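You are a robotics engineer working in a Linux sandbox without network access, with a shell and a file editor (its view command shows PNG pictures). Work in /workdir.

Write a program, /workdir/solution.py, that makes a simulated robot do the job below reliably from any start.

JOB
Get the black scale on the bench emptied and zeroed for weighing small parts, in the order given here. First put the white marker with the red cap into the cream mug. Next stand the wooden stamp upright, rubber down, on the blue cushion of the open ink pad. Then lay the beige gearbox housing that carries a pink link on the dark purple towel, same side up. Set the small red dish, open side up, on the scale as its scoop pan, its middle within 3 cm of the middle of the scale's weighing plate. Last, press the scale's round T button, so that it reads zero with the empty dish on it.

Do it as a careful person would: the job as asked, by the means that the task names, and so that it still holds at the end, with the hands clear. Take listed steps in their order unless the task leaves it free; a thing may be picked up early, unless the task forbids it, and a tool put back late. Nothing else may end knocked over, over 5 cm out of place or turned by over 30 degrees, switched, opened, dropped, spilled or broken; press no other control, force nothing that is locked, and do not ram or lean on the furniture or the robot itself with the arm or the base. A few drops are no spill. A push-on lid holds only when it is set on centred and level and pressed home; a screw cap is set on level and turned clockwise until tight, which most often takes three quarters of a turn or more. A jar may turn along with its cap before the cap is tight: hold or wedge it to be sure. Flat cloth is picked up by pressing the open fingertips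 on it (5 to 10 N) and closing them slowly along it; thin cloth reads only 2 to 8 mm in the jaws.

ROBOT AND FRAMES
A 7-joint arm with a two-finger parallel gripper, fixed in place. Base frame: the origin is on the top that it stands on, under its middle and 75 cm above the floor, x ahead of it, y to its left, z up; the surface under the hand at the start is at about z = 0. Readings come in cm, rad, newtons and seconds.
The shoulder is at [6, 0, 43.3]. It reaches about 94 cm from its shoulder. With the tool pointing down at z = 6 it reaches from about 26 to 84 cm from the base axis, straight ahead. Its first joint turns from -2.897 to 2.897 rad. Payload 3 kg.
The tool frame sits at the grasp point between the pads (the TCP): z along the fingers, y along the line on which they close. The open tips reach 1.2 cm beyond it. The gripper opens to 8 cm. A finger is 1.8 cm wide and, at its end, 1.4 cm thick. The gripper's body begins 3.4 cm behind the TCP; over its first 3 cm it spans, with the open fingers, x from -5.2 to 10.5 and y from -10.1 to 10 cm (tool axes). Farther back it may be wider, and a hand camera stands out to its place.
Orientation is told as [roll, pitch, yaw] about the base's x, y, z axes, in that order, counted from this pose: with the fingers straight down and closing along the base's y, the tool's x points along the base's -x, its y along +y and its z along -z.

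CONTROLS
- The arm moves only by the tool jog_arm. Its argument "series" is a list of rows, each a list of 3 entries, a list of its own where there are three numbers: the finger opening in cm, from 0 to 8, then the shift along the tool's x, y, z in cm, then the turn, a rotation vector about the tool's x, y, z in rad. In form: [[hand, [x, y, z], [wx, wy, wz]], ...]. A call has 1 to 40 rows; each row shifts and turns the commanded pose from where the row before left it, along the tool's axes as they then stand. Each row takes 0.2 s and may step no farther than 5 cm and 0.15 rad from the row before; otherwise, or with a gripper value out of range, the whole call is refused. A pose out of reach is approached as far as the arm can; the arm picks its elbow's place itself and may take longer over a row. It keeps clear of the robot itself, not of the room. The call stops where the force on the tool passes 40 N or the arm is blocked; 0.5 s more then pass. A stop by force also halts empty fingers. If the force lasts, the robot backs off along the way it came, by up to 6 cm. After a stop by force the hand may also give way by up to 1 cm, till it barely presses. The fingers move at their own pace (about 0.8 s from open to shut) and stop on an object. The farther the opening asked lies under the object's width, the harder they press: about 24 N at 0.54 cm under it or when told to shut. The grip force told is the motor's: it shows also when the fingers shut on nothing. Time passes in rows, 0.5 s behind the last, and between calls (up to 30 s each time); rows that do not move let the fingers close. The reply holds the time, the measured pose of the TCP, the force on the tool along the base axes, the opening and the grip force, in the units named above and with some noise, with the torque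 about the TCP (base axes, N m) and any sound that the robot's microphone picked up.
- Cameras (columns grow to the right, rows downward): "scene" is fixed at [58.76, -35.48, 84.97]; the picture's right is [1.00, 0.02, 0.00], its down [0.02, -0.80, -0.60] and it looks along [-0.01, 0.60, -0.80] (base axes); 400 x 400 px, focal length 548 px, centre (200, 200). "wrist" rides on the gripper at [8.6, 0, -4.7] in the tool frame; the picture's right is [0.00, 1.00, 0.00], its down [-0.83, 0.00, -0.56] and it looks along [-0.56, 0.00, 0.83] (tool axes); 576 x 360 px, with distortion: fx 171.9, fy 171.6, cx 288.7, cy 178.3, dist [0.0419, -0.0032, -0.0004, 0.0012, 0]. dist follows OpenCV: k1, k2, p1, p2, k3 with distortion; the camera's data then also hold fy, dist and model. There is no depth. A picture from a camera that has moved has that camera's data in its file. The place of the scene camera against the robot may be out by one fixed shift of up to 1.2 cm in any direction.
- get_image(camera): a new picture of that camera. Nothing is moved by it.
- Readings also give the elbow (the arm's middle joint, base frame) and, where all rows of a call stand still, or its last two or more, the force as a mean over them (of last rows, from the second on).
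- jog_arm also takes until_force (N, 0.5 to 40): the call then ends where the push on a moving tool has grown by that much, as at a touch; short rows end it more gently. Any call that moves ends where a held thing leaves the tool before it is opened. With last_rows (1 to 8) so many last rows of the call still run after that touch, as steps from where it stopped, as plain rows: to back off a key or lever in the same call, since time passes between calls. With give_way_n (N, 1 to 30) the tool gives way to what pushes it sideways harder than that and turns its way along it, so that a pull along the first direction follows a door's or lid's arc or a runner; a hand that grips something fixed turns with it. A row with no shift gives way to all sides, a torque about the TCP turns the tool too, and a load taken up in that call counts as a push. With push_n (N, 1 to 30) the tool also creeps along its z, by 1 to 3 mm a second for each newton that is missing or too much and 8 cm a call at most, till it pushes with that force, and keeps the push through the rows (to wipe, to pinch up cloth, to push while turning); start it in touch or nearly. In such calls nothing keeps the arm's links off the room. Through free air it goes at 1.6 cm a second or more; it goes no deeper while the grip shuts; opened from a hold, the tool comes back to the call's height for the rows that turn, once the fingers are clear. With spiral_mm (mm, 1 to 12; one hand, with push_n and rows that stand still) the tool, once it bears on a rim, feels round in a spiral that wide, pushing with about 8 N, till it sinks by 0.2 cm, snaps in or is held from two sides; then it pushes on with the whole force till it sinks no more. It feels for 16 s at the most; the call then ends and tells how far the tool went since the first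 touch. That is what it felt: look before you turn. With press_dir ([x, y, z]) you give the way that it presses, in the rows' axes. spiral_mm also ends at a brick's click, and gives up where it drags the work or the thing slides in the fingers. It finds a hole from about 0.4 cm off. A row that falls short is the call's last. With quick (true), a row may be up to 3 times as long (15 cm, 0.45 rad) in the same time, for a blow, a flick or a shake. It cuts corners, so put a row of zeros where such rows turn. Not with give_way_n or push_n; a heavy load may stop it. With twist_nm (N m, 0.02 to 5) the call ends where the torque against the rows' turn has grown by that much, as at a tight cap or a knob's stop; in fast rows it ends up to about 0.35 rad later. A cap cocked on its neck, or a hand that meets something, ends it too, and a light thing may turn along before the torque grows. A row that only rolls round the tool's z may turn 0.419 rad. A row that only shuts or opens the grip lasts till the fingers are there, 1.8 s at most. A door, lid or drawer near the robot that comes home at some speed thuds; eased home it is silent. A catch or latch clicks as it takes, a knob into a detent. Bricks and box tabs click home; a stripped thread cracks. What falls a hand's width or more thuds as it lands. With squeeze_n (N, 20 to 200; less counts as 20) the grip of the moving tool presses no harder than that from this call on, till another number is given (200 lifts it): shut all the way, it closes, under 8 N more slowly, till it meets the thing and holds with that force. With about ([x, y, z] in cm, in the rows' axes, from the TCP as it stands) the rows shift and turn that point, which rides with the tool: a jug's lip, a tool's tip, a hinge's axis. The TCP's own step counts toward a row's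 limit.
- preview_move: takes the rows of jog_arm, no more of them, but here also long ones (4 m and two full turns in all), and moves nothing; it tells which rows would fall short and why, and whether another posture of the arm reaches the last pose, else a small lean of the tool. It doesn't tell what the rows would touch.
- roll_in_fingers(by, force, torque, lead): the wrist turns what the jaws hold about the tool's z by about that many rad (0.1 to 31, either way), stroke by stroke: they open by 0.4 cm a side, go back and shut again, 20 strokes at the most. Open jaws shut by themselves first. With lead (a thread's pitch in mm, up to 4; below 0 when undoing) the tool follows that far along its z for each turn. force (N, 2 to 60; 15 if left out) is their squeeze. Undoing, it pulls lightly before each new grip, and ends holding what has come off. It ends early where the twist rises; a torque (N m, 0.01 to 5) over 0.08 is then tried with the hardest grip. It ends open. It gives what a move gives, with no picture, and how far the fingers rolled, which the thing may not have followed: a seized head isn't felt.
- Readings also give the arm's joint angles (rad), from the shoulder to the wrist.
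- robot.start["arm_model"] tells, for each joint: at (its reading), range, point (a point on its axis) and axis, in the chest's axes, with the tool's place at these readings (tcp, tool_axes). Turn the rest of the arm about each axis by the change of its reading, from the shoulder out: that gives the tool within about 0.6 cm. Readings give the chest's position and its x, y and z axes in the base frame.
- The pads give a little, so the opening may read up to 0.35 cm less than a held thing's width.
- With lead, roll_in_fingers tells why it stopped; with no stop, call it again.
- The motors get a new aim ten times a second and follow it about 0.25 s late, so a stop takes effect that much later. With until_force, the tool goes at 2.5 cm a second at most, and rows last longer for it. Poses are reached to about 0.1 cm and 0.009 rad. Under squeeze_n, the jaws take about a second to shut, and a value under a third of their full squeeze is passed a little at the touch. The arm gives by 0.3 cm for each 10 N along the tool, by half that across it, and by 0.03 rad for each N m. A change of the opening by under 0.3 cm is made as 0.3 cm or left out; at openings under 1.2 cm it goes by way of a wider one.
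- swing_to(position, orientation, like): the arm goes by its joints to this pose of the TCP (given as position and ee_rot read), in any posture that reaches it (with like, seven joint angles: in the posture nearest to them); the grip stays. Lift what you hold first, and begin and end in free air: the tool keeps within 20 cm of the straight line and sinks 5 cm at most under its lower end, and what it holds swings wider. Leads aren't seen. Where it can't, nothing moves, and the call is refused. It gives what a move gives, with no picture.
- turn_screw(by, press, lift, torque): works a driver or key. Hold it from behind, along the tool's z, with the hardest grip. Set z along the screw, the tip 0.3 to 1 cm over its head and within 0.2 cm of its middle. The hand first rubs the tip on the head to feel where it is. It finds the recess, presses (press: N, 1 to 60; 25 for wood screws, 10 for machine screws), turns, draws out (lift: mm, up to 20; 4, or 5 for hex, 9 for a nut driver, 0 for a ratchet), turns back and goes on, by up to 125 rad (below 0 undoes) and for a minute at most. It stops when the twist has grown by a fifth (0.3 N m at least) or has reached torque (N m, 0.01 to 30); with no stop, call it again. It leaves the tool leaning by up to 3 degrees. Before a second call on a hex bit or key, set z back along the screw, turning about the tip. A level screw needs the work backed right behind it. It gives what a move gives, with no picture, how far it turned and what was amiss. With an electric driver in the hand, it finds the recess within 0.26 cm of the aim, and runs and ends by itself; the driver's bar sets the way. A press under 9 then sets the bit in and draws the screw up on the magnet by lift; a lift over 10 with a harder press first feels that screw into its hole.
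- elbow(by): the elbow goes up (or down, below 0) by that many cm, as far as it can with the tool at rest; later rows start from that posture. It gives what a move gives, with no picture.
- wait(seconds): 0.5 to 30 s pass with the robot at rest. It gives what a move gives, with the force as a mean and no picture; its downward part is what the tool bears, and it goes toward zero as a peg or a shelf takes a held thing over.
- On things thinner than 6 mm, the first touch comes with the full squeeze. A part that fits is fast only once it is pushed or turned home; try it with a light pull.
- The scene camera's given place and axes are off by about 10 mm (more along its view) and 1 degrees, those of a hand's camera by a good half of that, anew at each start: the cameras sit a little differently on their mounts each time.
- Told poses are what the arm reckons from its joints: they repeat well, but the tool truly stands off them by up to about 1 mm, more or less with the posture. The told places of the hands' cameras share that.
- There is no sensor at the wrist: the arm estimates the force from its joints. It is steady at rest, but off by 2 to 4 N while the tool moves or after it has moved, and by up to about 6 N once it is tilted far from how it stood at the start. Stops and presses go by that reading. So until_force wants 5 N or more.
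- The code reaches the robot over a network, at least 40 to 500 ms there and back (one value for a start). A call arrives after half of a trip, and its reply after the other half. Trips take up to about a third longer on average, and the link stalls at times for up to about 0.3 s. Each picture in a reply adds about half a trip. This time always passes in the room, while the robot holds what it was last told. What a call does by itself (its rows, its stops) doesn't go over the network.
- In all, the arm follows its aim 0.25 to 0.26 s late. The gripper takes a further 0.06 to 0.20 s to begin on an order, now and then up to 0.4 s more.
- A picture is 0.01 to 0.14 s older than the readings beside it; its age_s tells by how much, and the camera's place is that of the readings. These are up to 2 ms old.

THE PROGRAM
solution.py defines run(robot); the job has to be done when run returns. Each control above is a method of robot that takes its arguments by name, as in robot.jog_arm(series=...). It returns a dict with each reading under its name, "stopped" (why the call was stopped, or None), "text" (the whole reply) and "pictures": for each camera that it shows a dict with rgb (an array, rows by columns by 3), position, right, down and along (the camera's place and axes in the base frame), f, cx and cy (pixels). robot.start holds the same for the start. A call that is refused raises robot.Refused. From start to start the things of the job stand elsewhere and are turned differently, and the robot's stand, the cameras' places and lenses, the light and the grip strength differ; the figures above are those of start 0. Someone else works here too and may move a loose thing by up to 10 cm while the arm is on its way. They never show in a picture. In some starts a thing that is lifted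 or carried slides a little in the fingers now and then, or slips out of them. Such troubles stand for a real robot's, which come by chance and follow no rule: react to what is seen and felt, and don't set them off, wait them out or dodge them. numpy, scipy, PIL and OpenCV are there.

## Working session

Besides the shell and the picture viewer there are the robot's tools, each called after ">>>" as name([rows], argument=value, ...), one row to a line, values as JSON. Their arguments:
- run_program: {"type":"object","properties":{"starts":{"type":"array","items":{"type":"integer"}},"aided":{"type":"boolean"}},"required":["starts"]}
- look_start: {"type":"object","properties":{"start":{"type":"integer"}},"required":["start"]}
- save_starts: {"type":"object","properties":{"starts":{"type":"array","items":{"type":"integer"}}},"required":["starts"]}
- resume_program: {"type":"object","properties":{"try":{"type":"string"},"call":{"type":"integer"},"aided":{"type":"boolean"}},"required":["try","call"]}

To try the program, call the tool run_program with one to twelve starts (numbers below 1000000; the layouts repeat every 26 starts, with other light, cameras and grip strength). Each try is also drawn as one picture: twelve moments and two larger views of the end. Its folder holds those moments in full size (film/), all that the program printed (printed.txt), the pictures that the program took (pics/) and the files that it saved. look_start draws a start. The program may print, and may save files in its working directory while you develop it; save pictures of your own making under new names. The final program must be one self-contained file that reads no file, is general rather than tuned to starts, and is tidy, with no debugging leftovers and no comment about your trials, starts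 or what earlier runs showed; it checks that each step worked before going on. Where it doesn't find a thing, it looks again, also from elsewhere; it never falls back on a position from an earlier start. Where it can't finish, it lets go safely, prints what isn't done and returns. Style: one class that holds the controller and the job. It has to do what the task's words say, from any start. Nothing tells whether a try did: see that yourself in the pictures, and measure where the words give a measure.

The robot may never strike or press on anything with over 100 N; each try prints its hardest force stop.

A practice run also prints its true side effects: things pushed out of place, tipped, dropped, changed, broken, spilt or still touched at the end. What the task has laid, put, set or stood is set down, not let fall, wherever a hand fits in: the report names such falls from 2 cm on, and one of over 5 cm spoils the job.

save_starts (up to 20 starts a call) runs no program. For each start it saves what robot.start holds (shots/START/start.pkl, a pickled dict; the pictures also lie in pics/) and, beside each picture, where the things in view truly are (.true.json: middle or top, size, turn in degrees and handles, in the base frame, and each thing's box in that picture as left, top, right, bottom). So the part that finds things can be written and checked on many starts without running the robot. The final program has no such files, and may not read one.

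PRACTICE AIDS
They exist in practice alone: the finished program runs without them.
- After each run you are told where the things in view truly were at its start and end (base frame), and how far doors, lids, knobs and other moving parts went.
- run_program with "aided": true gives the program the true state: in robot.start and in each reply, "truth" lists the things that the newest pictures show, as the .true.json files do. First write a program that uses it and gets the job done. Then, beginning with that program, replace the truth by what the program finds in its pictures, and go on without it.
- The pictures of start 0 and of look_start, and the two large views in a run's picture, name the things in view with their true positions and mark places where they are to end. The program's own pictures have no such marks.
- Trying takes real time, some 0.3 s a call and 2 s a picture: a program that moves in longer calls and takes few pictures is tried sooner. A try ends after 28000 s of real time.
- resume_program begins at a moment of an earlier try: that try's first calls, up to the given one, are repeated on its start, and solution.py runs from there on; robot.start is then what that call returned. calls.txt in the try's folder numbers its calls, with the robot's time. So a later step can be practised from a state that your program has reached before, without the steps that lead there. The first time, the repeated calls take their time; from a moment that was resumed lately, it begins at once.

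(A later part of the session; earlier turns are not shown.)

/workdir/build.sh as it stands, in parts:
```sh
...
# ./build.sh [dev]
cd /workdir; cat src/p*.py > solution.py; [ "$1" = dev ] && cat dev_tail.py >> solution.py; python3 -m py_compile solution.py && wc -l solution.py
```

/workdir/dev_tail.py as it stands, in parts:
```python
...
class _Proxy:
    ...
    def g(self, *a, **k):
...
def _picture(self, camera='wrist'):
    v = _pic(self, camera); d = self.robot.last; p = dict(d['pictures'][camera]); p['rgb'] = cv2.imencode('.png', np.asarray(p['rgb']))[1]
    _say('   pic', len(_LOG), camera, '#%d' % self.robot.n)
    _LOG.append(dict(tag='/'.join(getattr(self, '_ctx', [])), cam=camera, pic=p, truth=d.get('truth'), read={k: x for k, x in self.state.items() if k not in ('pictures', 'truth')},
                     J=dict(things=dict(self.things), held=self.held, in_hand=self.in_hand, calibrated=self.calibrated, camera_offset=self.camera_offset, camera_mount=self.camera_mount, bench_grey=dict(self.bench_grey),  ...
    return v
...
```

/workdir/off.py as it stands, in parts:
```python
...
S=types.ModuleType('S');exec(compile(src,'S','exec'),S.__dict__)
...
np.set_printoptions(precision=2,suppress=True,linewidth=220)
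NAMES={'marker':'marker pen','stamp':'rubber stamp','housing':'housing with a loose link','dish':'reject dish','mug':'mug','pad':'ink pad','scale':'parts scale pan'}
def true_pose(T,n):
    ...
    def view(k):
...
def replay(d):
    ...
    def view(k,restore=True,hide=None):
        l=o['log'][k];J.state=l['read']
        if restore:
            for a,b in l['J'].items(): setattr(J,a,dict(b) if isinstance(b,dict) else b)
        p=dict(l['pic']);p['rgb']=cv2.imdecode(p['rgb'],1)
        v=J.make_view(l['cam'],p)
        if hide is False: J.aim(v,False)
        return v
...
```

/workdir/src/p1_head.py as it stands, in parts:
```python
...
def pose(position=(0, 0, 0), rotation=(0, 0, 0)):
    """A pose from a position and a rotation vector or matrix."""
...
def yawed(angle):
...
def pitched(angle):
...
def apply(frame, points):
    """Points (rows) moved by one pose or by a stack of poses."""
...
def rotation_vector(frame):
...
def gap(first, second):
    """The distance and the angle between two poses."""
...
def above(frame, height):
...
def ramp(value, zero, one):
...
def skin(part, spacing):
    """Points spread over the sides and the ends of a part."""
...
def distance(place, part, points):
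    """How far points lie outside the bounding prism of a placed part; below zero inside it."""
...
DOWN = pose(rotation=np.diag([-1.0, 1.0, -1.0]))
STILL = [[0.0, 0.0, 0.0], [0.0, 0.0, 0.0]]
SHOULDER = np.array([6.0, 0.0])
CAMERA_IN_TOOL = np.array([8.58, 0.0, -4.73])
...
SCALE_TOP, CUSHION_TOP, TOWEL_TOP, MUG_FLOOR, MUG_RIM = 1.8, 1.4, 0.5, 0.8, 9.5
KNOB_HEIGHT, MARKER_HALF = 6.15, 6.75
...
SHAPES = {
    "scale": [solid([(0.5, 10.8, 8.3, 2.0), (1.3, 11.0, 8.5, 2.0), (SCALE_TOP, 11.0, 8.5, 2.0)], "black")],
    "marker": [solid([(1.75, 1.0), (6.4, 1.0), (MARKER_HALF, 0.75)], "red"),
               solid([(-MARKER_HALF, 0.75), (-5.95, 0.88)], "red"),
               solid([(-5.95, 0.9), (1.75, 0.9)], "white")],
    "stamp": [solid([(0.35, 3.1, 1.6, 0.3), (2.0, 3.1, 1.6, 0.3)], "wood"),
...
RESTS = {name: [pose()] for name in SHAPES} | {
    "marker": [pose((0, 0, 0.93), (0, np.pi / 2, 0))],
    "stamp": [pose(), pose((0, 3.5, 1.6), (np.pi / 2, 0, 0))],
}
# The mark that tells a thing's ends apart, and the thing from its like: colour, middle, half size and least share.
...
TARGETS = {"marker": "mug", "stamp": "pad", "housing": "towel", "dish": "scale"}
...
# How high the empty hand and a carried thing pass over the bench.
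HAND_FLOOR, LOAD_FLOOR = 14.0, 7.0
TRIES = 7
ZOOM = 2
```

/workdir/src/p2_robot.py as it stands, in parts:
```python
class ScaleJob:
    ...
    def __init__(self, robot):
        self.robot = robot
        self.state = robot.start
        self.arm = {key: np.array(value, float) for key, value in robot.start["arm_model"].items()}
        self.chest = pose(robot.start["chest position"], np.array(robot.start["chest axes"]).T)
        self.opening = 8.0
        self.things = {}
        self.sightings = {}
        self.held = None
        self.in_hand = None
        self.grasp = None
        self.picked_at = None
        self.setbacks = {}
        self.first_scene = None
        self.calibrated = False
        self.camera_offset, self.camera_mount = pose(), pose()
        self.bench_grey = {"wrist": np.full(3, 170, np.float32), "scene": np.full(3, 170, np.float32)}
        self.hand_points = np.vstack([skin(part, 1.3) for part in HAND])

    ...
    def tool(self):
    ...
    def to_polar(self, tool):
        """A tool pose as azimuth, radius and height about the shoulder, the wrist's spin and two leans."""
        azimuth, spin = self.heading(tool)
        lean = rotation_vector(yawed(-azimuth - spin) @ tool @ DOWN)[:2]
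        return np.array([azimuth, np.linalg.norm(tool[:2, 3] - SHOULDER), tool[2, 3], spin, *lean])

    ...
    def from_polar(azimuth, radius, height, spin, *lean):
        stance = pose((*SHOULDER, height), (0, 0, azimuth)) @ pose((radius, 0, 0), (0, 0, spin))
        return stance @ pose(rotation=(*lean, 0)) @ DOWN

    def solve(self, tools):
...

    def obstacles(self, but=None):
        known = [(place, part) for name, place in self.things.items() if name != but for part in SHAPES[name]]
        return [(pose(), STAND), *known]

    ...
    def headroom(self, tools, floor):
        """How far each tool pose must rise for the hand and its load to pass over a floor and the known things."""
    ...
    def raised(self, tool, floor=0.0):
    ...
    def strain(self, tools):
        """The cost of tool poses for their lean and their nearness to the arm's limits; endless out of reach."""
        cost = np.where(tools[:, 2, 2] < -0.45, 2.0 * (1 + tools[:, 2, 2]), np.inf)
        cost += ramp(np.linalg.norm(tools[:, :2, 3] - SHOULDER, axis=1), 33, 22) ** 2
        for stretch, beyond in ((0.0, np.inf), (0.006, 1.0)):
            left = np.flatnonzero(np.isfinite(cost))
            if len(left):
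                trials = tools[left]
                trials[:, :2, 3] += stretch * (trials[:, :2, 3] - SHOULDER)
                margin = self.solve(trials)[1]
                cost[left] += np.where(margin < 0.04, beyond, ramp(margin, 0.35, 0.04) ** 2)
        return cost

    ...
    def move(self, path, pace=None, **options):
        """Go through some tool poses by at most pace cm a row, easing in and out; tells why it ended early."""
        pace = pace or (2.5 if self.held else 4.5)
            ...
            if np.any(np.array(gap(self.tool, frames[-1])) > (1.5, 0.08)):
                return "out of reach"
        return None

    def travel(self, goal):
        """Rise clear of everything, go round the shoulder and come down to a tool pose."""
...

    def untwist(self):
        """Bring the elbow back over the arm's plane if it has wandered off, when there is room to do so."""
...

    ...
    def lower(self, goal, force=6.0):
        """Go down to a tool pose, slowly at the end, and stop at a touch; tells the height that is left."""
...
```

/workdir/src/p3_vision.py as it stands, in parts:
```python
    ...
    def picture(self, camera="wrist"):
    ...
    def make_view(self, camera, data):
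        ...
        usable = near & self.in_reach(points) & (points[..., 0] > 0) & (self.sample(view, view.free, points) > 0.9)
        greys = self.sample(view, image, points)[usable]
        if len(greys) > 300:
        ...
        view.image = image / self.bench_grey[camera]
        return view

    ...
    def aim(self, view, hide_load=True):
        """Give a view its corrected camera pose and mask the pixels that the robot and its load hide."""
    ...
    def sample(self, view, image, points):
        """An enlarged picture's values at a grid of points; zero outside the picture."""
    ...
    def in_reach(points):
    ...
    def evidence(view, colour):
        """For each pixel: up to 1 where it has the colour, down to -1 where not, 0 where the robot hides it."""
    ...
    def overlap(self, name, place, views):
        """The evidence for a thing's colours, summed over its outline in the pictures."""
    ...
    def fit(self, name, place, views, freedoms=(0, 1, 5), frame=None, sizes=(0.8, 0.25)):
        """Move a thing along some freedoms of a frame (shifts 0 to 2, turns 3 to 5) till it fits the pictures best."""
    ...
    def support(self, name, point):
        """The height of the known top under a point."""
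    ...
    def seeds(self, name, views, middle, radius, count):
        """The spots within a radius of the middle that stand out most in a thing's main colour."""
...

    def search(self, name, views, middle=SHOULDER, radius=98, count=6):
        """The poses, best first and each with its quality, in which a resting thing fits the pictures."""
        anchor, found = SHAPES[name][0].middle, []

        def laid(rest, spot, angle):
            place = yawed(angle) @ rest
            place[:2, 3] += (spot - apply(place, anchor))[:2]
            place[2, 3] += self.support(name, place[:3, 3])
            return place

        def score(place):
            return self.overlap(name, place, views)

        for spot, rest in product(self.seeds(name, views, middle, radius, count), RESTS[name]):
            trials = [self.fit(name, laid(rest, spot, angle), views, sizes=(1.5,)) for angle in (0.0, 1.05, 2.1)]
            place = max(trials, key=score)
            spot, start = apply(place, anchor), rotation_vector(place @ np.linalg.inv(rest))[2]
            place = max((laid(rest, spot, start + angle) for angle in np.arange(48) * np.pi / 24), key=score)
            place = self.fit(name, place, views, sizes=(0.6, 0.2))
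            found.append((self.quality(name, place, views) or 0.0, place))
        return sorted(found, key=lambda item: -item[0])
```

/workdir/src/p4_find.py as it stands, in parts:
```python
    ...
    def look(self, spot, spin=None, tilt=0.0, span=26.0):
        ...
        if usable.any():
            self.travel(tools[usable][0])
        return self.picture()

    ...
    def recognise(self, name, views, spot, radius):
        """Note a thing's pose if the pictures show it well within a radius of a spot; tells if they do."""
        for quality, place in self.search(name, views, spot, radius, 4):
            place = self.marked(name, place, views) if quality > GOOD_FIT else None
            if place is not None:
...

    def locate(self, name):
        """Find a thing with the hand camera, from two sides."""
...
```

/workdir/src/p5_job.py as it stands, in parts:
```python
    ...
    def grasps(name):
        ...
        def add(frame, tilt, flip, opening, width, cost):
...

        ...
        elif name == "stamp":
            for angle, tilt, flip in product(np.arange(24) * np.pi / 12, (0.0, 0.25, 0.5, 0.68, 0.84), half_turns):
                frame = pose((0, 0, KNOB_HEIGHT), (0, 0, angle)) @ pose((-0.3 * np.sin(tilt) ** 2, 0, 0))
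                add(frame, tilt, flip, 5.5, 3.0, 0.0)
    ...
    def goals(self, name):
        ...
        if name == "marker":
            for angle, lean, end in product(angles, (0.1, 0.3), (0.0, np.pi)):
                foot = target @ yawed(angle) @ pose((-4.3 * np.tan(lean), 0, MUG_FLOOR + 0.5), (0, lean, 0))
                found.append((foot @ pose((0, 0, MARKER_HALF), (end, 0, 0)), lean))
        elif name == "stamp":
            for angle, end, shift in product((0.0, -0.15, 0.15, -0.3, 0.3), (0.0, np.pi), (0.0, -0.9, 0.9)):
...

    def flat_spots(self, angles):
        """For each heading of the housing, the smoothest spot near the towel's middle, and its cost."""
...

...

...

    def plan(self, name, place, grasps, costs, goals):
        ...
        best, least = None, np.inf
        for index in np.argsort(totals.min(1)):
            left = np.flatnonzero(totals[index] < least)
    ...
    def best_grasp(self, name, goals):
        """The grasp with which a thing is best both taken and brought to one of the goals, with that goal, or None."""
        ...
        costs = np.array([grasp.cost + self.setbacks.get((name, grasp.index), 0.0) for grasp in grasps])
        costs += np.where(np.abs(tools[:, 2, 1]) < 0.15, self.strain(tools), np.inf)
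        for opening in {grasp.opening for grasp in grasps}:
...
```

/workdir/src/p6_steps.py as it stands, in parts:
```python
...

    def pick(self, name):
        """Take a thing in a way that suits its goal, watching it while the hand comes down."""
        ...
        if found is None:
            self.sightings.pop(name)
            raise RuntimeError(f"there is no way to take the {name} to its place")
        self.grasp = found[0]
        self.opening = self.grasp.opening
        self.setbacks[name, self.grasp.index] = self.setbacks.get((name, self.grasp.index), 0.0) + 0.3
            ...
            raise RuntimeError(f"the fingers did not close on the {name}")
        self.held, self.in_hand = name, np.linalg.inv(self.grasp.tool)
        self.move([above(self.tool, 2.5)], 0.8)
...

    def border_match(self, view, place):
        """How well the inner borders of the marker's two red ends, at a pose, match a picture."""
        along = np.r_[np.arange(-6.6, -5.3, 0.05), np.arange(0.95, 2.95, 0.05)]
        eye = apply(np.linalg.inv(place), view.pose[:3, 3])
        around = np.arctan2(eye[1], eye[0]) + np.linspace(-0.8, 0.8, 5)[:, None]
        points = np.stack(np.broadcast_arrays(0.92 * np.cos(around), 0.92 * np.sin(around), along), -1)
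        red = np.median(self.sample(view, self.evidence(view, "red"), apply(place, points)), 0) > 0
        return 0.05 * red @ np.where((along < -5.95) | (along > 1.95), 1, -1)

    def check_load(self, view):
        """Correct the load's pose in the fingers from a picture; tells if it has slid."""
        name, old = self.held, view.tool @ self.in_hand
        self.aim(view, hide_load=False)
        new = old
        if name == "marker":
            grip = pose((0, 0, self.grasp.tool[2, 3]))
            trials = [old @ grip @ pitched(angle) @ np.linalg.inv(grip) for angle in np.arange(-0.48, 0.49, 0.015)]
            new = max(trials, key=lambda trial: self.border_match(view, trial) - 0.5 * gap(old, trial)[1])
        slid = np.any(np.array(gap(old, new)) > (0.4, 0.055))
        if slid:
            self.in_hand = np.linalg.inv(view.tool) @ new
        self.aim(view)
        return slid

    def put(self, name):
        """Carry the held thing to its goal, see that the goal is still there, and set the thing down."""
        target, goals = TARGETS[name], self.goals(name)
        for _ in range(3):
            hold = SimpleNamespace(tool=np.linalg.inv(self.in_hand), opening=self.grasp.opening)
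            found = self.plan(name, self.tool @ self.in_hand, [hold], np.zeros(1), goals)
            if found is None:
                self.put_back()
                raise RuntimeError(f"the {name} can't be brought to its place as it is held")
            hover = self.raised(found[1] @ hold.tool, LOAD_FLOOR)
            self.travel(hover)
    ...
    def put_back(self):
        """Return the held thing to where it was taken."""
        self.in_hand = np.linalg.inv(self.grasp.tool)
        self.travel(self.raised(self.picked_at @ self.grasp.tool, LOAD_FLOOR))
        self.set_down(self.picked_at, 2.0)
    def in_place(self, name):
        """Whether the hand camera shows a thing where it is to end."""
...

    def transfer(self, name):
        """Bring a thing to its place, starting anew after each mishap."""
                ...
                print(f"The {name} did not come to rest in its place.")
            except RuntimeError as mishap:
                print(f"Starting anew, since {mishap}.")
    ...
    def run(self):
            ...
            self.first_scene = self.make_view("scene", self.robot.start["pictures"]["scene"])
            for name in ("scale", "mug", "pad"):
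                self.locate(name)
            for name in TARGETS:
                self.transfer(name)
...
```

```bash
cd /workdir; cp -r src /tmp/src_v2; python3 - <<'E'
def sub(f,a,b,n=1):
    s=open(f).read(); assert a in s,(f,a); open(f,'w').write(s.replace(a,b,n))
def between(f,a,b,new):
    s=open(f).read(); i=s.index(a); j=s.index(b,i); open(f,'w').write(s[:i]+new+s[j:])
f='src/p1_head.py'
sub(f,'''    "stamp": [pose(), pose((0, 3.5, 1.6), (np.pi / 2, 0, 0))],
''','''    "stamp": [pose(), pose((0, 3.5, 1.6), (np.pi / 2, 0, 0)), pose((-3.0, 0, 3.6), (0, 1.93, 0))],
''')
sub(f,'HAND_FLOOR, LOAD_FLOOR = 14.0, 7.0\nTRIES = 7','HAND_FLOOR, LOAD_FLOOR = 14.0, 5.5\nTRIES = 10')
f='src/p2_robot.py'
sub(f,'''        self.bench_grey = {"wrist": np.full(3, 170, np.float32), "scene": np.full(3, 170, np.float32)}
''','''        self.bench_greys = {"wrist": [], "scene": []}
''')
sub(f,'''        self.grasp = None
''','''        self.load_bias = pose()
        self.grasp = None
''')
sub(f,'''        lean = rotation_vector(yawed(-azimuth - spin) @ tool @ DOWN)[:2]
''','''        lean = rotation_vector(yawed(-azimuth) @ tool @ DOWN @ yawed(-spin))[:2]
''')
sub(f,'''        stance = pose((*SHOULDER, height), (0, 0, azimuth)) @ pose((radius, 0, 0), (0, 0, spin))
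        return stance @ pose(rotation=(*lean, 0)) @ DOWN
''','''        return pose((*SHOULDER, height), (0, 0, azimuth)) @ pose((radius, 0, 0), (*lean, 0)) @ yawed(spin) @ DOWN
''')
sub(f,"cost = np.where(tools[:, 2, 2] < -0.45,","cost = np.where(tools[:, 2, 2] < -0.35,")
between(f,'    def travel(self','    def untwist','''    def route(self, goal):
        """Tool poses that lead round the shoulder to a goal, high enough to clear everything."""
        start, end = self.to_polar(self.tool), self.to_polar(goal)
        count = int((np.abs(end - start) * (max(start[1], end[1]), 1, 1, 12, 12, 12)).sum() / 2.5) + 2
        path = np.array([self.from_polar(*polar) for polar in np.linspace(start, end, count)])
        heights = np.pad(path[:, 2, 3] + self.headroom(path, LOAD_FLOOR if self.held else HAND_FLOOR), 1, "edge")
        heights = np.max([heights[:-2], heights[1:-1], heights[2:]], 0)
        path[:, 2, 3] = np.minimum(np.maximum.accumulate(heights), np.maximum.accumulate(heights[::-1])[::-1])
        return path

    def travel(self, goal, exact=True):
        """Rise clear of everything and go to a tool pose, by way of an easy posture if the arm's reach demands it."""
        azimuth, _, height, spin = self.to_polar(goal)[:4]
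        for stop in (goal, self.raised(self.from_polar(azimuth, 58.0, height, spin, 0, 0), HAND_FLOOR), goal):
            path = self.route(stop)
            if path[0, 2, 3] > self.tool[2, 3] + 1.0:
                self.move(path[:1])
            hindrance = self.move([*path, stop])
            if hindrance not in (None, OUT_OF_REACH):
                raise RuntimeError(f"the arm was held up on its way ({hindrance})")
            self.untwist()
            if stop is goal and (hindrance is None or not exact and gap(self.tool, goal)[0] < 8):
                return
        if exact:
            raise RuntimeError("a pose was out of the arm's reach")

''')
sub(f,'return "out of reach"','return OUT_OF_REACH')
sub('src/p1_head.py','SHOULDER = np.array','OUT_OF_REACH = "out of reach"\nSHOULDER = np.array')
f='src/p3_vision.py'
between(f,'        greys = self.sample(view, image','        return view','''        greys, known, level = self.sample(view, image, points)[usable], self.bench_greys[camera], 0.0
        if len(greys) > 300:
            light = greys.min(1)
            low, high = np.percentile(light, [65, 93])
            known.append(np.median(greys[(light >= low) & (light <= high)], axis=0))
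            level = known[-1][1]
        grey = np.median(sorted(known, key=min)[-5:], axis=0) if known else np.full(3, 170, np.float32)
        view.image = image / (grey * max(level / grey[1], 0.75)).astype(np.float32)
''')
between(f,'    def search(self','\0' if 0 else '        return sorted(found','''    def search(self, name, views, middle=SHOULDER, radius=98, count=6):
        """The poses, best first and each with its quality, in which a resting thing fits the pictures."""
        main, found = SHAPES[name][0], []
        anchors = [part.middle for part in SHAPES[name] if part.colour == main.colour] if name == "stamp" else []

        def laid(rest, spot, angle, anchor=main.middle):
            place = yawed(angle) @ rest
            place[:2, 3] += (spot - apply(place, anchor))[:2]
            place[2, 3] += self.support(name, place[:3, 3])
            return place

        def score(place):
            return self.overlap(name, place, views)

        for spot, rest in product(self.seeds(name, views, middle, radius, count), RESTS[name]):
            trials = [laid(rest, spot, angle) for angle in (0.0, 1.05, 2.1)]
            if rest[2, 2] < 0.9 and anchors:
                trials = [laid(rest, spot, *choice) for choice in product(np.arange(16) * np.pi / 8, anchors)]
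            place = max((self.fit(name, trial, views, sizes=(1.5,)) for trial in sorted(trials, key=score)[-3:]),
                        key=score)
            spot, start = apply(place, main.middle), rotation_vector(place @ np.linalg.inv(rest))[2]
            place = max((laid(rest, spot, start + angle) for angle in np.arange(48) * np.pi / 24), key=score)
            place = self.fit(name, place, views, sizes=(0.6, 0.2))
            if self.in_reach(place[:3, 3]):
                found.append((self.quality(name, place, views) or 0.0, place))
''')
sub(f,'''        anchors = [part.middle for part in SHAPES[name] if part.colour == main.colour] if name == "stamp" else []
''','')
sub(f,'''            if rest[2, 2] < 0.9 and anchors:
                trials = [laid(rest, spot, *choice) for choice in product(np.arange(16) * np.pi / 8, anchors)]
''','''            if rest is not RESTS[name][0]:
                trials = [laid(rest, spot, angle, part.middle)
                          for angle, part in product(np.arange(16) * np.pi / 8, SHAPES[name])]
''')
open(f,'a').write('''
    def propped(self, name, place, views):
        """The pose that fits the pictures best if a thing lies askew, as over an edge, rather than level."""
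        points = np.vstack([skin(part, 0.8) for part in SHAPES[name]])
        for freedoms in ((0, 1, 2, 3, 4) if name == "marker" else range(6),) * 2:
            place = self.fit(name, place, views, freedoms, place @ pose(points.mean(0)), (0.7, 0.3))
            place = above(place, max(self.support(name, point) - point[2] for point in apply(place, points)))
            place = self.fit(name, place, views, sizes=(0.3,))
        return place
''')
f='src/p4_find.py'
sub(f,"self.travel(tools[usable][0])","self.travel(tools[usable][0], exact=False)")
sub(f,'''        for quality, place in self.search(name, views, spot, radius, 4):
''','''        found = self.search(name, views, spot, radius, 4)
        if name in self.dropped:
            askew = [self.propped(name, place, views) for quality, place in found[:2] if quality > 0.25]
            found += [((self.quality(name, place, views) or 0.0) - 0.05, place) for place in askew if self.tilted(name, place)]
        for quality, place in sorted(found, key=lambda item: -item[0]):
''')
E
grep -n "def fit" -A16 src/p3_vision.py | head -30
```

```text
226:    def fit(self, name, place, views, freedoms=(0, 1, 5), frame=None, sizes=(0.8, 0.25)):
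227-        """Move a thing along some freedoms of a frame (shifts 0 to 2, turns 3 to 5) till it fits the pictures best."""
228-        if frame is None:
229-            frame = pose(apply(place, SHAPES[name][0].middle))
230-        inner = np.linalg.inv(frame) @ place
231-
232-        def moved(amounts):
233-            change = np.zeros(6)
234-            change[list(freedoms)] = amounts
235-            return frame @ pose(change[:3], change[3:] / 5) @ inner
236-
237-        amounts = np.zeros(len(freedoms))
238-        for size in sizes:
239-            amounts = self.descend(lambda trial: -self.overlap(name, moved(trial), views), amounts, size)
240-        return moved(amounts)
241-
242-    def support(self, name, point):
```

```bash
cd /workdir; python3 - <<'E'
def sub(f,a,b,n=1):
    s=open(f).read(); assert a in s,(f,a); open(f,'w').write(s.replace(a,b,n))
def between(f,a,b,new):
    s=open(f).read(); i=s.index(a); j=s.index(b,i); open(f,'w').write(s[:i]+new+s[j:])
sub('src/p1_head.py','(0, 1.93, 0)','(0, 1.91, 0)')
f='src/p2_robot.py'
sub(f,'''        self.setbacks = {}
''','''        self.setbacks = {}
        self.handled = set()
''')
f='src/p3_vision.py'
sub(f,'''            place = above(place, max(self.support(name, point) - point[2] for point in apply(place, points)))
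            place = self.fit(name, place, views, sizes=(0.3,))
''','''            lift = max(self.support(name, point) - point[2] for point in apply(place, points))
            place = self.fit(name, above(place, lift if lift > -0.6 else 0.0), views, sizes=(0.3,))
''')
f='src/p4_find.py'
between(f,'        found = self.search(name, views, spot, radius, 4)','            place = self.marked','''        for quality, place in self.search(name, views, spot, radius, 4):
            if name in self.handled and quality > 0.25 and len(views) > 1:
                askew = self.propped(name, place, views)
                if self.overlap(name, askew, views) > 1.06 * abs(self.overlap(name, place, views)):
                    quality, place = self.quality(name, askew, views) or 0.0, askew
''')
f='src/p5_job.py'
sub(f,'''            for angle, tilt, flip in product(np.arange(24) * np.pi / 12, (0.0, 0.25, 0.5, 0.68, 0.84), half_turns):
''','''            tilts = (0.0, 0.25, 0.5, 0.68, 0.84, 1.13, 1.2, 1.57)
            for angle, tilt, flip in product(np.arange(24) * np.pi / 12, tilts, half_turns):
''')
sub(f,'''            for angle, lean, end in product(angles, (0.1, 0.3), (0.0, np.pi)):
                foot = target @ yawed(angle) @ pose((-4.3 * np.tan(lean), 0, MUG_FLOOR + 0.5), (0, lean, 0))
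                found.append((foot @ pose((0, 0, MARKER_HALF), (end, 0, 0)), lean))
''','''            for angle, (lean, height), end in product(angles, ((0.1, 0.5), (0.3, 0.5), (0.25, 1.5)), (0.0, np.pi)):
                foot = target @ yawed(angle) @ pose((-4.3 * np.tan(lean), 0, MUG_FLOOR + height), (0, lean, 0))
                found.append((foot @ pose((0, 0, MARKER_HALF), (end, 0, 0)), lean + 2 * height))
''')
sub(f,'''    def flat_spots(self''','''    def waysides(self, name):
        """Free poses on the scale's plate from which a thing can be taken anew, and their costs."""
        points, found = np.vstack([skin(part, 1.0) for part in SHAPES[name]]), []
        for x, y, angle, rest in product((-7.5, -4, 0), (-4, 0, 4), np.arange(12) * np.pi / 6, RESTS[name][:2]):
            place = self.things["scale"] @ pose((x, y, SCALE_TOP), (0, 0, angle)) @ rest
            spread = apply(place, points)
            on_plate = distance(self.things["scale"], SHAPES["scale"][0], spread * (1, 1, 0) + (0, 0, 1.7)).max() < 0
            room = min(distance(*part, spread + (0, 0, 0.5)).min() for part in self.obstacles(name, "scale"))
            if on_plate and room > 1.0:
                radial = abs(place[:2, 2] @ (place[:2, 3] - SHOULDER)) / np.linalg.norm(place[:2, 3] - SHOULDER)
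                found.append((place, 10 * (place[2, 2] < 0.9) + 3 * radial + 2 * ramp(room, 6, 1)))
        return np.array([place for place, _ in found]).reshape(-1, 4, 4), np.array([cost for _, cost in found])

    def flat_spots(self''')
sub(f,'''        for index in np.argsort(totals.min(1)):''','''        for index in np.argsort(totals.min(1, initial=np.inf)):''')
sub(f,"costs += np.where(np.abs(tools[:, 2, 1]) < 0.15, self.strain(tools), np.inf)","costs += np.where(np.abs(tools[:, 2, 1]) < 0.35, self.strain(tools) + 5 * tools[:, 2, 1] ** 2, np.inf)")
sub('src/p2_robot.py','''    def obstacles(self, but=None):
        known = [(place, part) for name, place in self.things.items() if name != but for''','''    def obstacles(self, *but):
        known = [(place, part) for name, place in self.things.items() if name not in but for''')
f='src/p6_steps.py'
between(f,'    def pick(self','        self.opening = self.grasp.opening','''    def pick(self, name, grasp):
        """Take a thing with a grasp, watching it while the hand comes down."""
        self.grasp = grasp
''')
sub(f,'''        self.sightings.pop(name)
        if self.lower(''','''        self.sightings.pop(name)
        self.handled.add(name)
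        if self.lower(''')
between(f,'        self.held, self.in_hand = name','    def border_match','''        self.held, self.in_hand, self.load_bias = name, np.linalg.inv(self.grasp.tool), pose()
        view = self.picture()
        self.load_bias = np.linalg.inv(view.tool @ self.in_hand) @ self.seen_load(view)
        self.move([above(self.tool, 2.5)], 0.8)

''')
between(f,'    def border_match','    def put(self','''    def border_match(self, view, place):
        """How well the borders of the marker's two red ends, at a pose, match a picture."""
        along = np.r_[np.arange(-7.4, -5.3, 0.05), np.arange(0.95, 2.95, 0.05), np.arange(5.8, 7.6, 0.05)]
        eye = apply(np.linalg.inv(place), view.pose[:3, 3])
        around = np.arctan2(eye[1], eye[0]) + np.linspace(-0.8, 0.8, 5)[:, None]
        points = np.stack(np.broadcast_arrays(0.92 * np.cos(around), 0.92 * np.sin(around), along), -1)
        red = np.median(self.sample(view, self.evidence(view, "red"), apply(place, points)), 0) > 0
        return 0.05 * red @ np.where((np.abs(along) < 6.7) & ((along < -5.95) | (along > 1.95)), 1, -1)

    def seen_load(self, view):
        """The pose in which the load shows in a picture, as it may have swung or sunk between the pads."""
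        name = self.held
        seen = expected = view.tool @ self.in_hand @ self.load_bias
        self.aim(view, hide_load=False)
        if name == "marker":
            grip = pose((0, 0, self.grasp.tool[2, 3]))
            trials = [expected @ grip @ pitched(turn) @ np.linalg.inv(grip) for turn in np.arange(-0.48, 0.49, 0.015)]
            seen = max(trials, key=lambda trial: self.border_match(view, trial) - 1.2 * gap(expected, trial)[1])
        elif name != "stamp":
            trial = self.fit(name, expected, [view], (2, 4), view.tool, (0.6, 0.2))
            if np.all(np.array(gap(expected, trial)) < (2.5, 0.5)) and (self.quality(name, trial, [view]) or 0) > 0.55:
                seen = trial
        self.aim(view)
        return seen

    def check_load(self, view):
        """Correct the load's pose in the fingers by how it differs from its first picture; tells if it has slid."""
        in_hand = np.linalg.inv(view.tool) @ self.seen_load(view) @ np.linalg.inv(self.load_bias)
        slid = np.any(np.array(gap(self.in_hand, in_hand)) > (0.35, 0.05))
        if slid:
            self.in_hand = in_hand
        return slid

''')
between(f,'    def put(self','        for _ in range(3)','''    def put(self, name, target, goals):
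        """Carry the held thing to the best of some goals, see that their target is still there, and set it down."""
''')
sub(f,'''        self.in_hand = np.linalg.inv(self.grasp.tool)
        self.travel(''','''        self.in_hand = np.linalg.inv(self.grasp.tool)
        self.travel(''')
between(f,'    def transfer(self','            except RuntimeError as mishap','''    def advance(self, name):
        """Take a thing to its place or, failing that, to where it can be taken better; tells if it is the former."""
        target = TARGETS[name]
        for other in ("scale", "mug", "pad", target, name):
            if other not in self.sightings and other != self.held:
                self.locate(other)
        if self.held:
            self.put(name, target, self.goals(name))
            return True
        for support, choices in ((target, self.goals), ("scale", self.waysides)):
            goals = choices(name)
            found = self.best_grasp(name, goals)
            if found:
                self.pick(name, found[0])
                self.put(name, support, goals)
                return choices == self.goals
        self.sightings.pop(name)
        raise RuntimeError(f"there is no way to take the {name}")

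    def transfer(self, name):
        """Bring a thing to its place, starting anew after each mishap."""
        for _ in range(TRIES):
            try:
                if self.advance(name):
                    if self.in_place(name):
                        self.sightings.pop(name, None)
                        return
                    self.sightings.pop(TARGETS[name])
                    print(f"The {name} did not come to rest in its place.")
''')
sub(f,'''            for name in ("scale", "mug", "pad"):
                self.locate(name)
''','')
sub('dev_tail.py',"bench_grey=dict(self.bench_grey)","bench_greys={k: list(x) for k, x in self.bench_greys.items()}, load_bias=self.load_bias, handled=set(self.handled)")
sub('off.py',"""        p=dict(l['pic'])""","""            if 'bench_grey' in l['J']: J.bench_greys={c:[m['J']['bench_grey'][c] for m in o['log'][:k] if m['cam']==c] for c in ('wrist','scene')}
            else: J.bench_greys={c:list(x) for c,x in J.bench_greys.items()}
        p=dict(l['pic'])""")
E
cat > /tmp/t13.py <<'E'
import sys; sys.path.insert(0,'/workdir')
from off import *
o,J,view,truth=replay('runs/010_start8')
vs=[view(k) for k in (34,35,36)]
t=truth(36)['rubber stamp'];J.handled={'stamp'}
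for V in ([vs[0]],vs[:2],vs[1:]):
    t0=time.time();r=J.search('stamp',V,np.array(t['centre']),6,4)
    print([(round(q,2),S.apply(p,(0,0,3.9)).round(1).tolist(),round(p[2,2],1)) for q,p in r],'%.1fs'%(time.time()-t0))
    t0=time.time();p=J.propped('stamp',r[0][1],V);print(S.apply(p,(0,0,3.9)),p[2,:3],J.overlap('stamp',p,V)/J.overlap('stamp',r[0][1],V),'%.1fs'%(time.time()-t0))
print(J.recognise('stamp',vs[1:],np.array(t['centre']),6),J.things['stamp'])
for ch in (J.goals,J.waysides):
    t0=time.time();g=ch('stamp');r=J.best_grasp('stamp',g);print(len(g[0]),r and (r[0].index,r[1][:3,3],r[1][2,2],J.to_polar(J.things['stamp']@r[0].tool),J.to_polar(r[1]@r[0].tool)),'%.1fs'%(time.time()-t0))
E
python3 /tmp/t13.py
```

```text
[(0.58, [77.6, 15.2, 1.6], np.float64(0.0)), (0.58, [77.6, 15.2, 1.6], np.float64(0.0)), (0.51, [78.2, 15.4, 2.3], np.float64(-0.3)), (0.51, [78.2, 15.4, 2.3], np.float64(-0.3)), (0.44, [78.5, 15.0, 3.9], np.float64(1.0)), (0.44, [78.4, 15.0, 3.9], np.float64(1.0))] 0.7s
[76.63 27.78  4.28] [-0.86  0.27 -0.42] 0.0 0.2s
[(0.65, [78.0, 15.0, 1.6], np.float64(0.0)), (0.48, [78.1, 15.3, 2.3], np.float64(-0.3)), (0.47, [77.5, 14.6, 3.9], np.float64(1.0))] 0.7s
[77.99 14.66  2.54] [0.14 0.97 0.18] 0.940812300706004 0.3s
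[(0.79, [78.0, 14.9, 1.6], np.float64(0.0)), (0.79, [78.0, 14.9, 1.6], np.float64(0.0)), (0.71, [77.7, 15.0, 2.3], np.float64(-0.3)), (0.71, [77.7, 14.9, 2.3], np.float64(-0.3)), (0.51, [77.6, 14.2, 3.9], np.float64(1.0)), (0.51, [77.7, 14.2, 3.9], np.float64(1.0))] 1.3s
[77.98 14.86  2.05] [-0.02  0.99  0.12] 0.9580939342796968 0.3s
True [[-0.96  0.   -0.27 79.09]
 [-0.27 -0.    0.96 11.16]
 [ 0.    1.    0.    1.6 ]
 [ 0.    0.    0.    1.  ]]
30 None 0.2s
70 None 0.4s
```

```bash
cd /workdir && ls && wc -l src/* && cat build.sh && cat src/p1_head.py
```

```text
__pycache__
base.py
build.sh
col.py
collect_tail.py
dev_tail.py
inhand.py
inhand2.py
kin.py
off.py
pics
runs
shots
show.py
solution.py
src
start0
t_plan.py
t_scene.py
t_vis.py
tab.py
tmp
tools_mont.py
vis0.py
  155 src/p1_head.py
  235 src/p2_robot.py
  300 src/p3_vision.py
  104 src/p4_find.py
  112 src/p5_job.py
  255 src/p6_steps.py
 1161 total
#!/bin/bash
# ./build.sh [dev]
cd /workdir; cat src/p*.py > solution.py; [ "$1" = dev ] && cat dev_tail.py >> solution.py; python3 -m py_compile solution.py && wc -l solution.py
"""Empty the bench scale, set the red dish on it and zero it.

Lengths are in cm, angles in rad, and poses are 4 x 4 matrices in the base frame.
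Each thing is found by fitting the outline of its shape to its colour in the pictures.
"""
from contextlib import suppress
from itertools import combinations, product
from types import SimpleNamespace

import cv2
import numpy as np
from scipy.optimize import least_squares, minimize
from scipy.spatial.transform import Rotation, Slerp


def pose(position=(0, 0, 0), rotation=(0, 0, 0)):
    """A pose from a position and a rotation vector or matrix."""
    result = np.eye(4)
    rotation = np.asarray(rotation, float)
    result[:3, :3] = cv2.Rodrigues(rotation)[0] if rotation.ndim == 1 else rotation
    result[:3, 3] = position
    return result


def yawed(angle):
    return pose(rotation=(0, 0, angle))


def pitched(angle):
    return pose(rotation=(0, angle, 0))


def apply(frame, points):
    """Points (rows) moved by one pose or by a stack of poses."""
    points = np.asarray(points, float)
    if frame.ndim == 2:
        return points @ frame[:3, :3].T + frame[:3, 3]
    return points @ frame[:, :3, :3].transpose(0, 2, 1) + frame[:, None, :3, 3]


def rotation_vector(frame):
    return Rotation.from_matrix(frame[..., :3, :3]).as_rotvec()


def gap(first, second):
    """The distance and the angle between two poses."""
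    step = np.linalg.inv(first) @ second
    return np.linalg.norm(step[:3, 3]), np.linalg.norm(rotation_vector(step))


def above(frame, height):
    return pose((0, 0, height)) @ frame


def ramp(value, zero, one):
    return np.clip((value - zero) / (one - zero), 0, 1)


def solid(sections, colour=None, at=(0, 0)):
    """A convex part: a stack of circles (z, radius) or rounded rectangles (z, half x, half y, radius)."""
    sections = np.array([s if len(s) == 4 else (s[0], s[1], s[1], s[1]) for s in sections], float)
    angles = (np.arange(20) + 0.5) * np.pi / 10
    ring = np.c_[np.cos(angles), np.sin(angles)]
    points = np.vstack([np.c_[at + np.sign(ring) * (hx - r, hy - r) + r * ring, np.full(20, z)]
                        for z, hx, hy, r in sections])
    low, high = sections[:, 0].min(), sections[:, 0].max()
    hx, hy, radius = sections[:, 1:].max(0)
    return SimpleNamespace(points=points, colour=colour, radius=radius,
                           middle=np.array([*at, (low + high) / 2]), half=np.array([hx, hy, (high - low) / 2]))


def block(x, y, z, colour=None):
    """A box part from its ranges along the three axes."""
    return solid([(level, np.ptp(x) / 2, np.ptp(y) / 2, 0.05) for level in z], colour, (np.mean(x), np.mean(y)))


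def skin(part, spacing):
    """Points spread over the sides and the ends of a part."""
    rings = part.points.reshape(-1, 20, 3)
    middle = np.array([*part.middle[:2], 0])
    cores = [ring * (0, 0, 1) + middle for ring in (rings[0], rings[-1])]
    rings = [cores[0], *rings, cores[1]]
    points = []
    for low, high in zip(rings, rings[1:]):
        for share in np.linspace(0, 1, int(np.linalg.norm(high - low, axis=1).max() / spacing) + 2):
            ring = low + share * (high - low)
            for a, b in zip(ring, np.roll(ring, 1, axis=0)):
                points.append(np.linspace(a, b, int(np.linalg.norm(b - a) / spacing) + 1, endpoint=False))
    points = np.vstack(points)
    points = points[np.argsort(-np.abs(points - part.middle).sum(1))]
    return points[np.unique(np.floor((points - part.middle) / (0.8 * spacing)), axis=0, return_index=True)[1]]


def distance(place, part, points):
    """How far points lie outside the bounding prism of a placed part; below zero inside it."""
    out = np.abs(apply(np.linalg.inv(place), points) - part.middle) - part.half
    corner = out[..., :2] + part.radius
    side = np.linalg.norm(np.maximum(corner, 0), axis=-1) + np.minimum(corner.max(-1), 0) - part.radius
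    return np.hypot(np.maximum(side, 0), np.maximum(out[..., 2], 0)) + np.minimum(np.maximum(side, out[..., 2]), 0)


# The tool with its fingers straight down and closing along the base's y.
DOWN = pose(rotation=np.diag([-1.0, 1.0, -1.0]))
STILL = [[0.0, 0.0, 0.0], [0.0, 0.0, 0.0]]
OUT_OF_REACH = "out of reach"
SHOULDER = np.array([6.0, 0.0])
CAMERA_IN_TOOL = np.array([8.58, 0.0, -4.73])
HAND = [solid([(-3.4, 2.0, 10.1, 0.8), (-5.5, 2.4, 10.4, 0.8), (-10.3, 3.0, 10.2, 1.0)]),
        block((-5.3, -2.6), (-1.6, 1.6), (-8.6, -4.6)),
        block((7.5, 11.2), (-1.7, 1.7), (-8.8, -4.6)),
        block((2.6, 7.6), (-0.7, 0.7), (-10.4, -7.2)),
        solid([(-10.3, 4.6), (-25.0, 5.2)]),
        block((-4.2, 4.2), (-9.5, -3.0), (-15.8, -11.3))]
STAND = block((-22.0, 16.5), (-15.0, 22.5), (0.0, 10.3))

SCALE_TOP, CUSHION_TOP, TOWEL_TOP, MUG_FLOOR, MUG_RIM = 1.8, 1.4, 0.5, 0.8, 9.5
KNOB_HEIGHT, MARKER_HALF = 6.15, 6.75
# Places on the scale, whose x points to the end with the display.
PLATE, DISPLAY, BUTTON = (-1.8, 0.0, SCALE_TOP), (8.6, 0.0, SCALE_TOP), (8.6, 5.5, 2.1)

# For each thing: its parts, the main one first, and its ways of resting on a level top.
SHAPES = {
    "scale": [solid([(0.5, 10.8, 8.3, 2.0), (1.3, 11.0, 8.5, 2.0), (SCALE_TOP, 11.0, 8.5, 2.0)], "black")],
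    "marker": [solid([(1.75, 1.0), (6.4, 1.0), (MARKER_HALF, 0.75)], "red"),
               solid([(-MARKER_HALF, 0.75), (-5.95, 0.88)], "red"),
               solid([(-5.95, 0.9), (1.75, 0.9)], "white")],
    "stamp": [solid([(0.35, 3.1, 1.6, 0.3), (2.0, 3.1, 1.6, 0.3)], "wood"),
              solid([(2.0, 0.8), (3.6, 0.7)], "wood"),
              solid([(3.6, 0.7), (5.6, 1.45), (6.2, 1.53), (6.8, 1.4), (7.4, 0.85), (7.8, 0.1)], "wood"),
              block((-2.9, 2.9), (-1.4, 1.4), (0.0, 0.35))],
    "housing": [solid([(0.0, 5.95, 2.58, 0.6), (2.15, 5.95, 2.58, 0.6)], "beige")],
    "dish": [solid([(0.0, 4.7, 3.2, 0.7), (2.5, 5.0, 3.5, 0.9)], "red")],
    "mug": [solid([(0.0, 3.5), (0.8, 3.8), (MUG_RIM, 3.9)], "cream"),
            block((3.7, 6.6), (-0.6, 0.6), (7.0, 8.2), "cream"),
            block((3.7, 6.6), (-0.6, 0.6), (2.2, 3.4), "cream"),
            block((6.5, 7.6), (-0.6, 0.6), (3.2, 7.4), "cream")],
    "pad": [solid([(CUSHION_TOP - 0.05, 4.8, 2.9, 0.2), (CUSHION_TOP, 4.8, 2.9, 0.2)], "blue"),
            block((-5.5, 5.5), (-3.6, 3.6), (0.0, 1.6))],
    "towel": [solid([(0.0, 11.5), (TOWEL_TOP, 11.5)], "purple")],
    "stowed marker": [solid([(MUG_RIM, 5.5), (14.0, 5.5)])],
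}
RESTS = {name: [pose()] for name in SHAPES} | {
    "marker": [pose((0, 0, 0.93), (0, np.pi / 2, 0))],
    "stamp": [pose(), pose((0, 3.5, 1.6), (np.pi / 2, 0, 0)), pose((-3.0, 0, 3.6), (0, 1.91, 0))],
}
# The mark that tells a thing's ends apart, and the thing from its like: colour, middle, half size and least share.
MARKS = {"scale": ("green", DISPLAY, (1.0, 2.8), 0.25), "housing": ("pink", (2.5, 0.0, 2.2), (2.5, 3.0), 0.03)}
TARGETS = {"marker": "mug", "stamp": "pad", "housing": "towel", "dish": "scale"}

GOOD_FIT, FAIR_FIT = 0.62, 0.4
# How high the empty hand and a carried thing pass over the bench.
HAND_FLOOR, LOAD_FLOOR = 14.0, 5.5
TRIES = 10
ZOOM = 2
```

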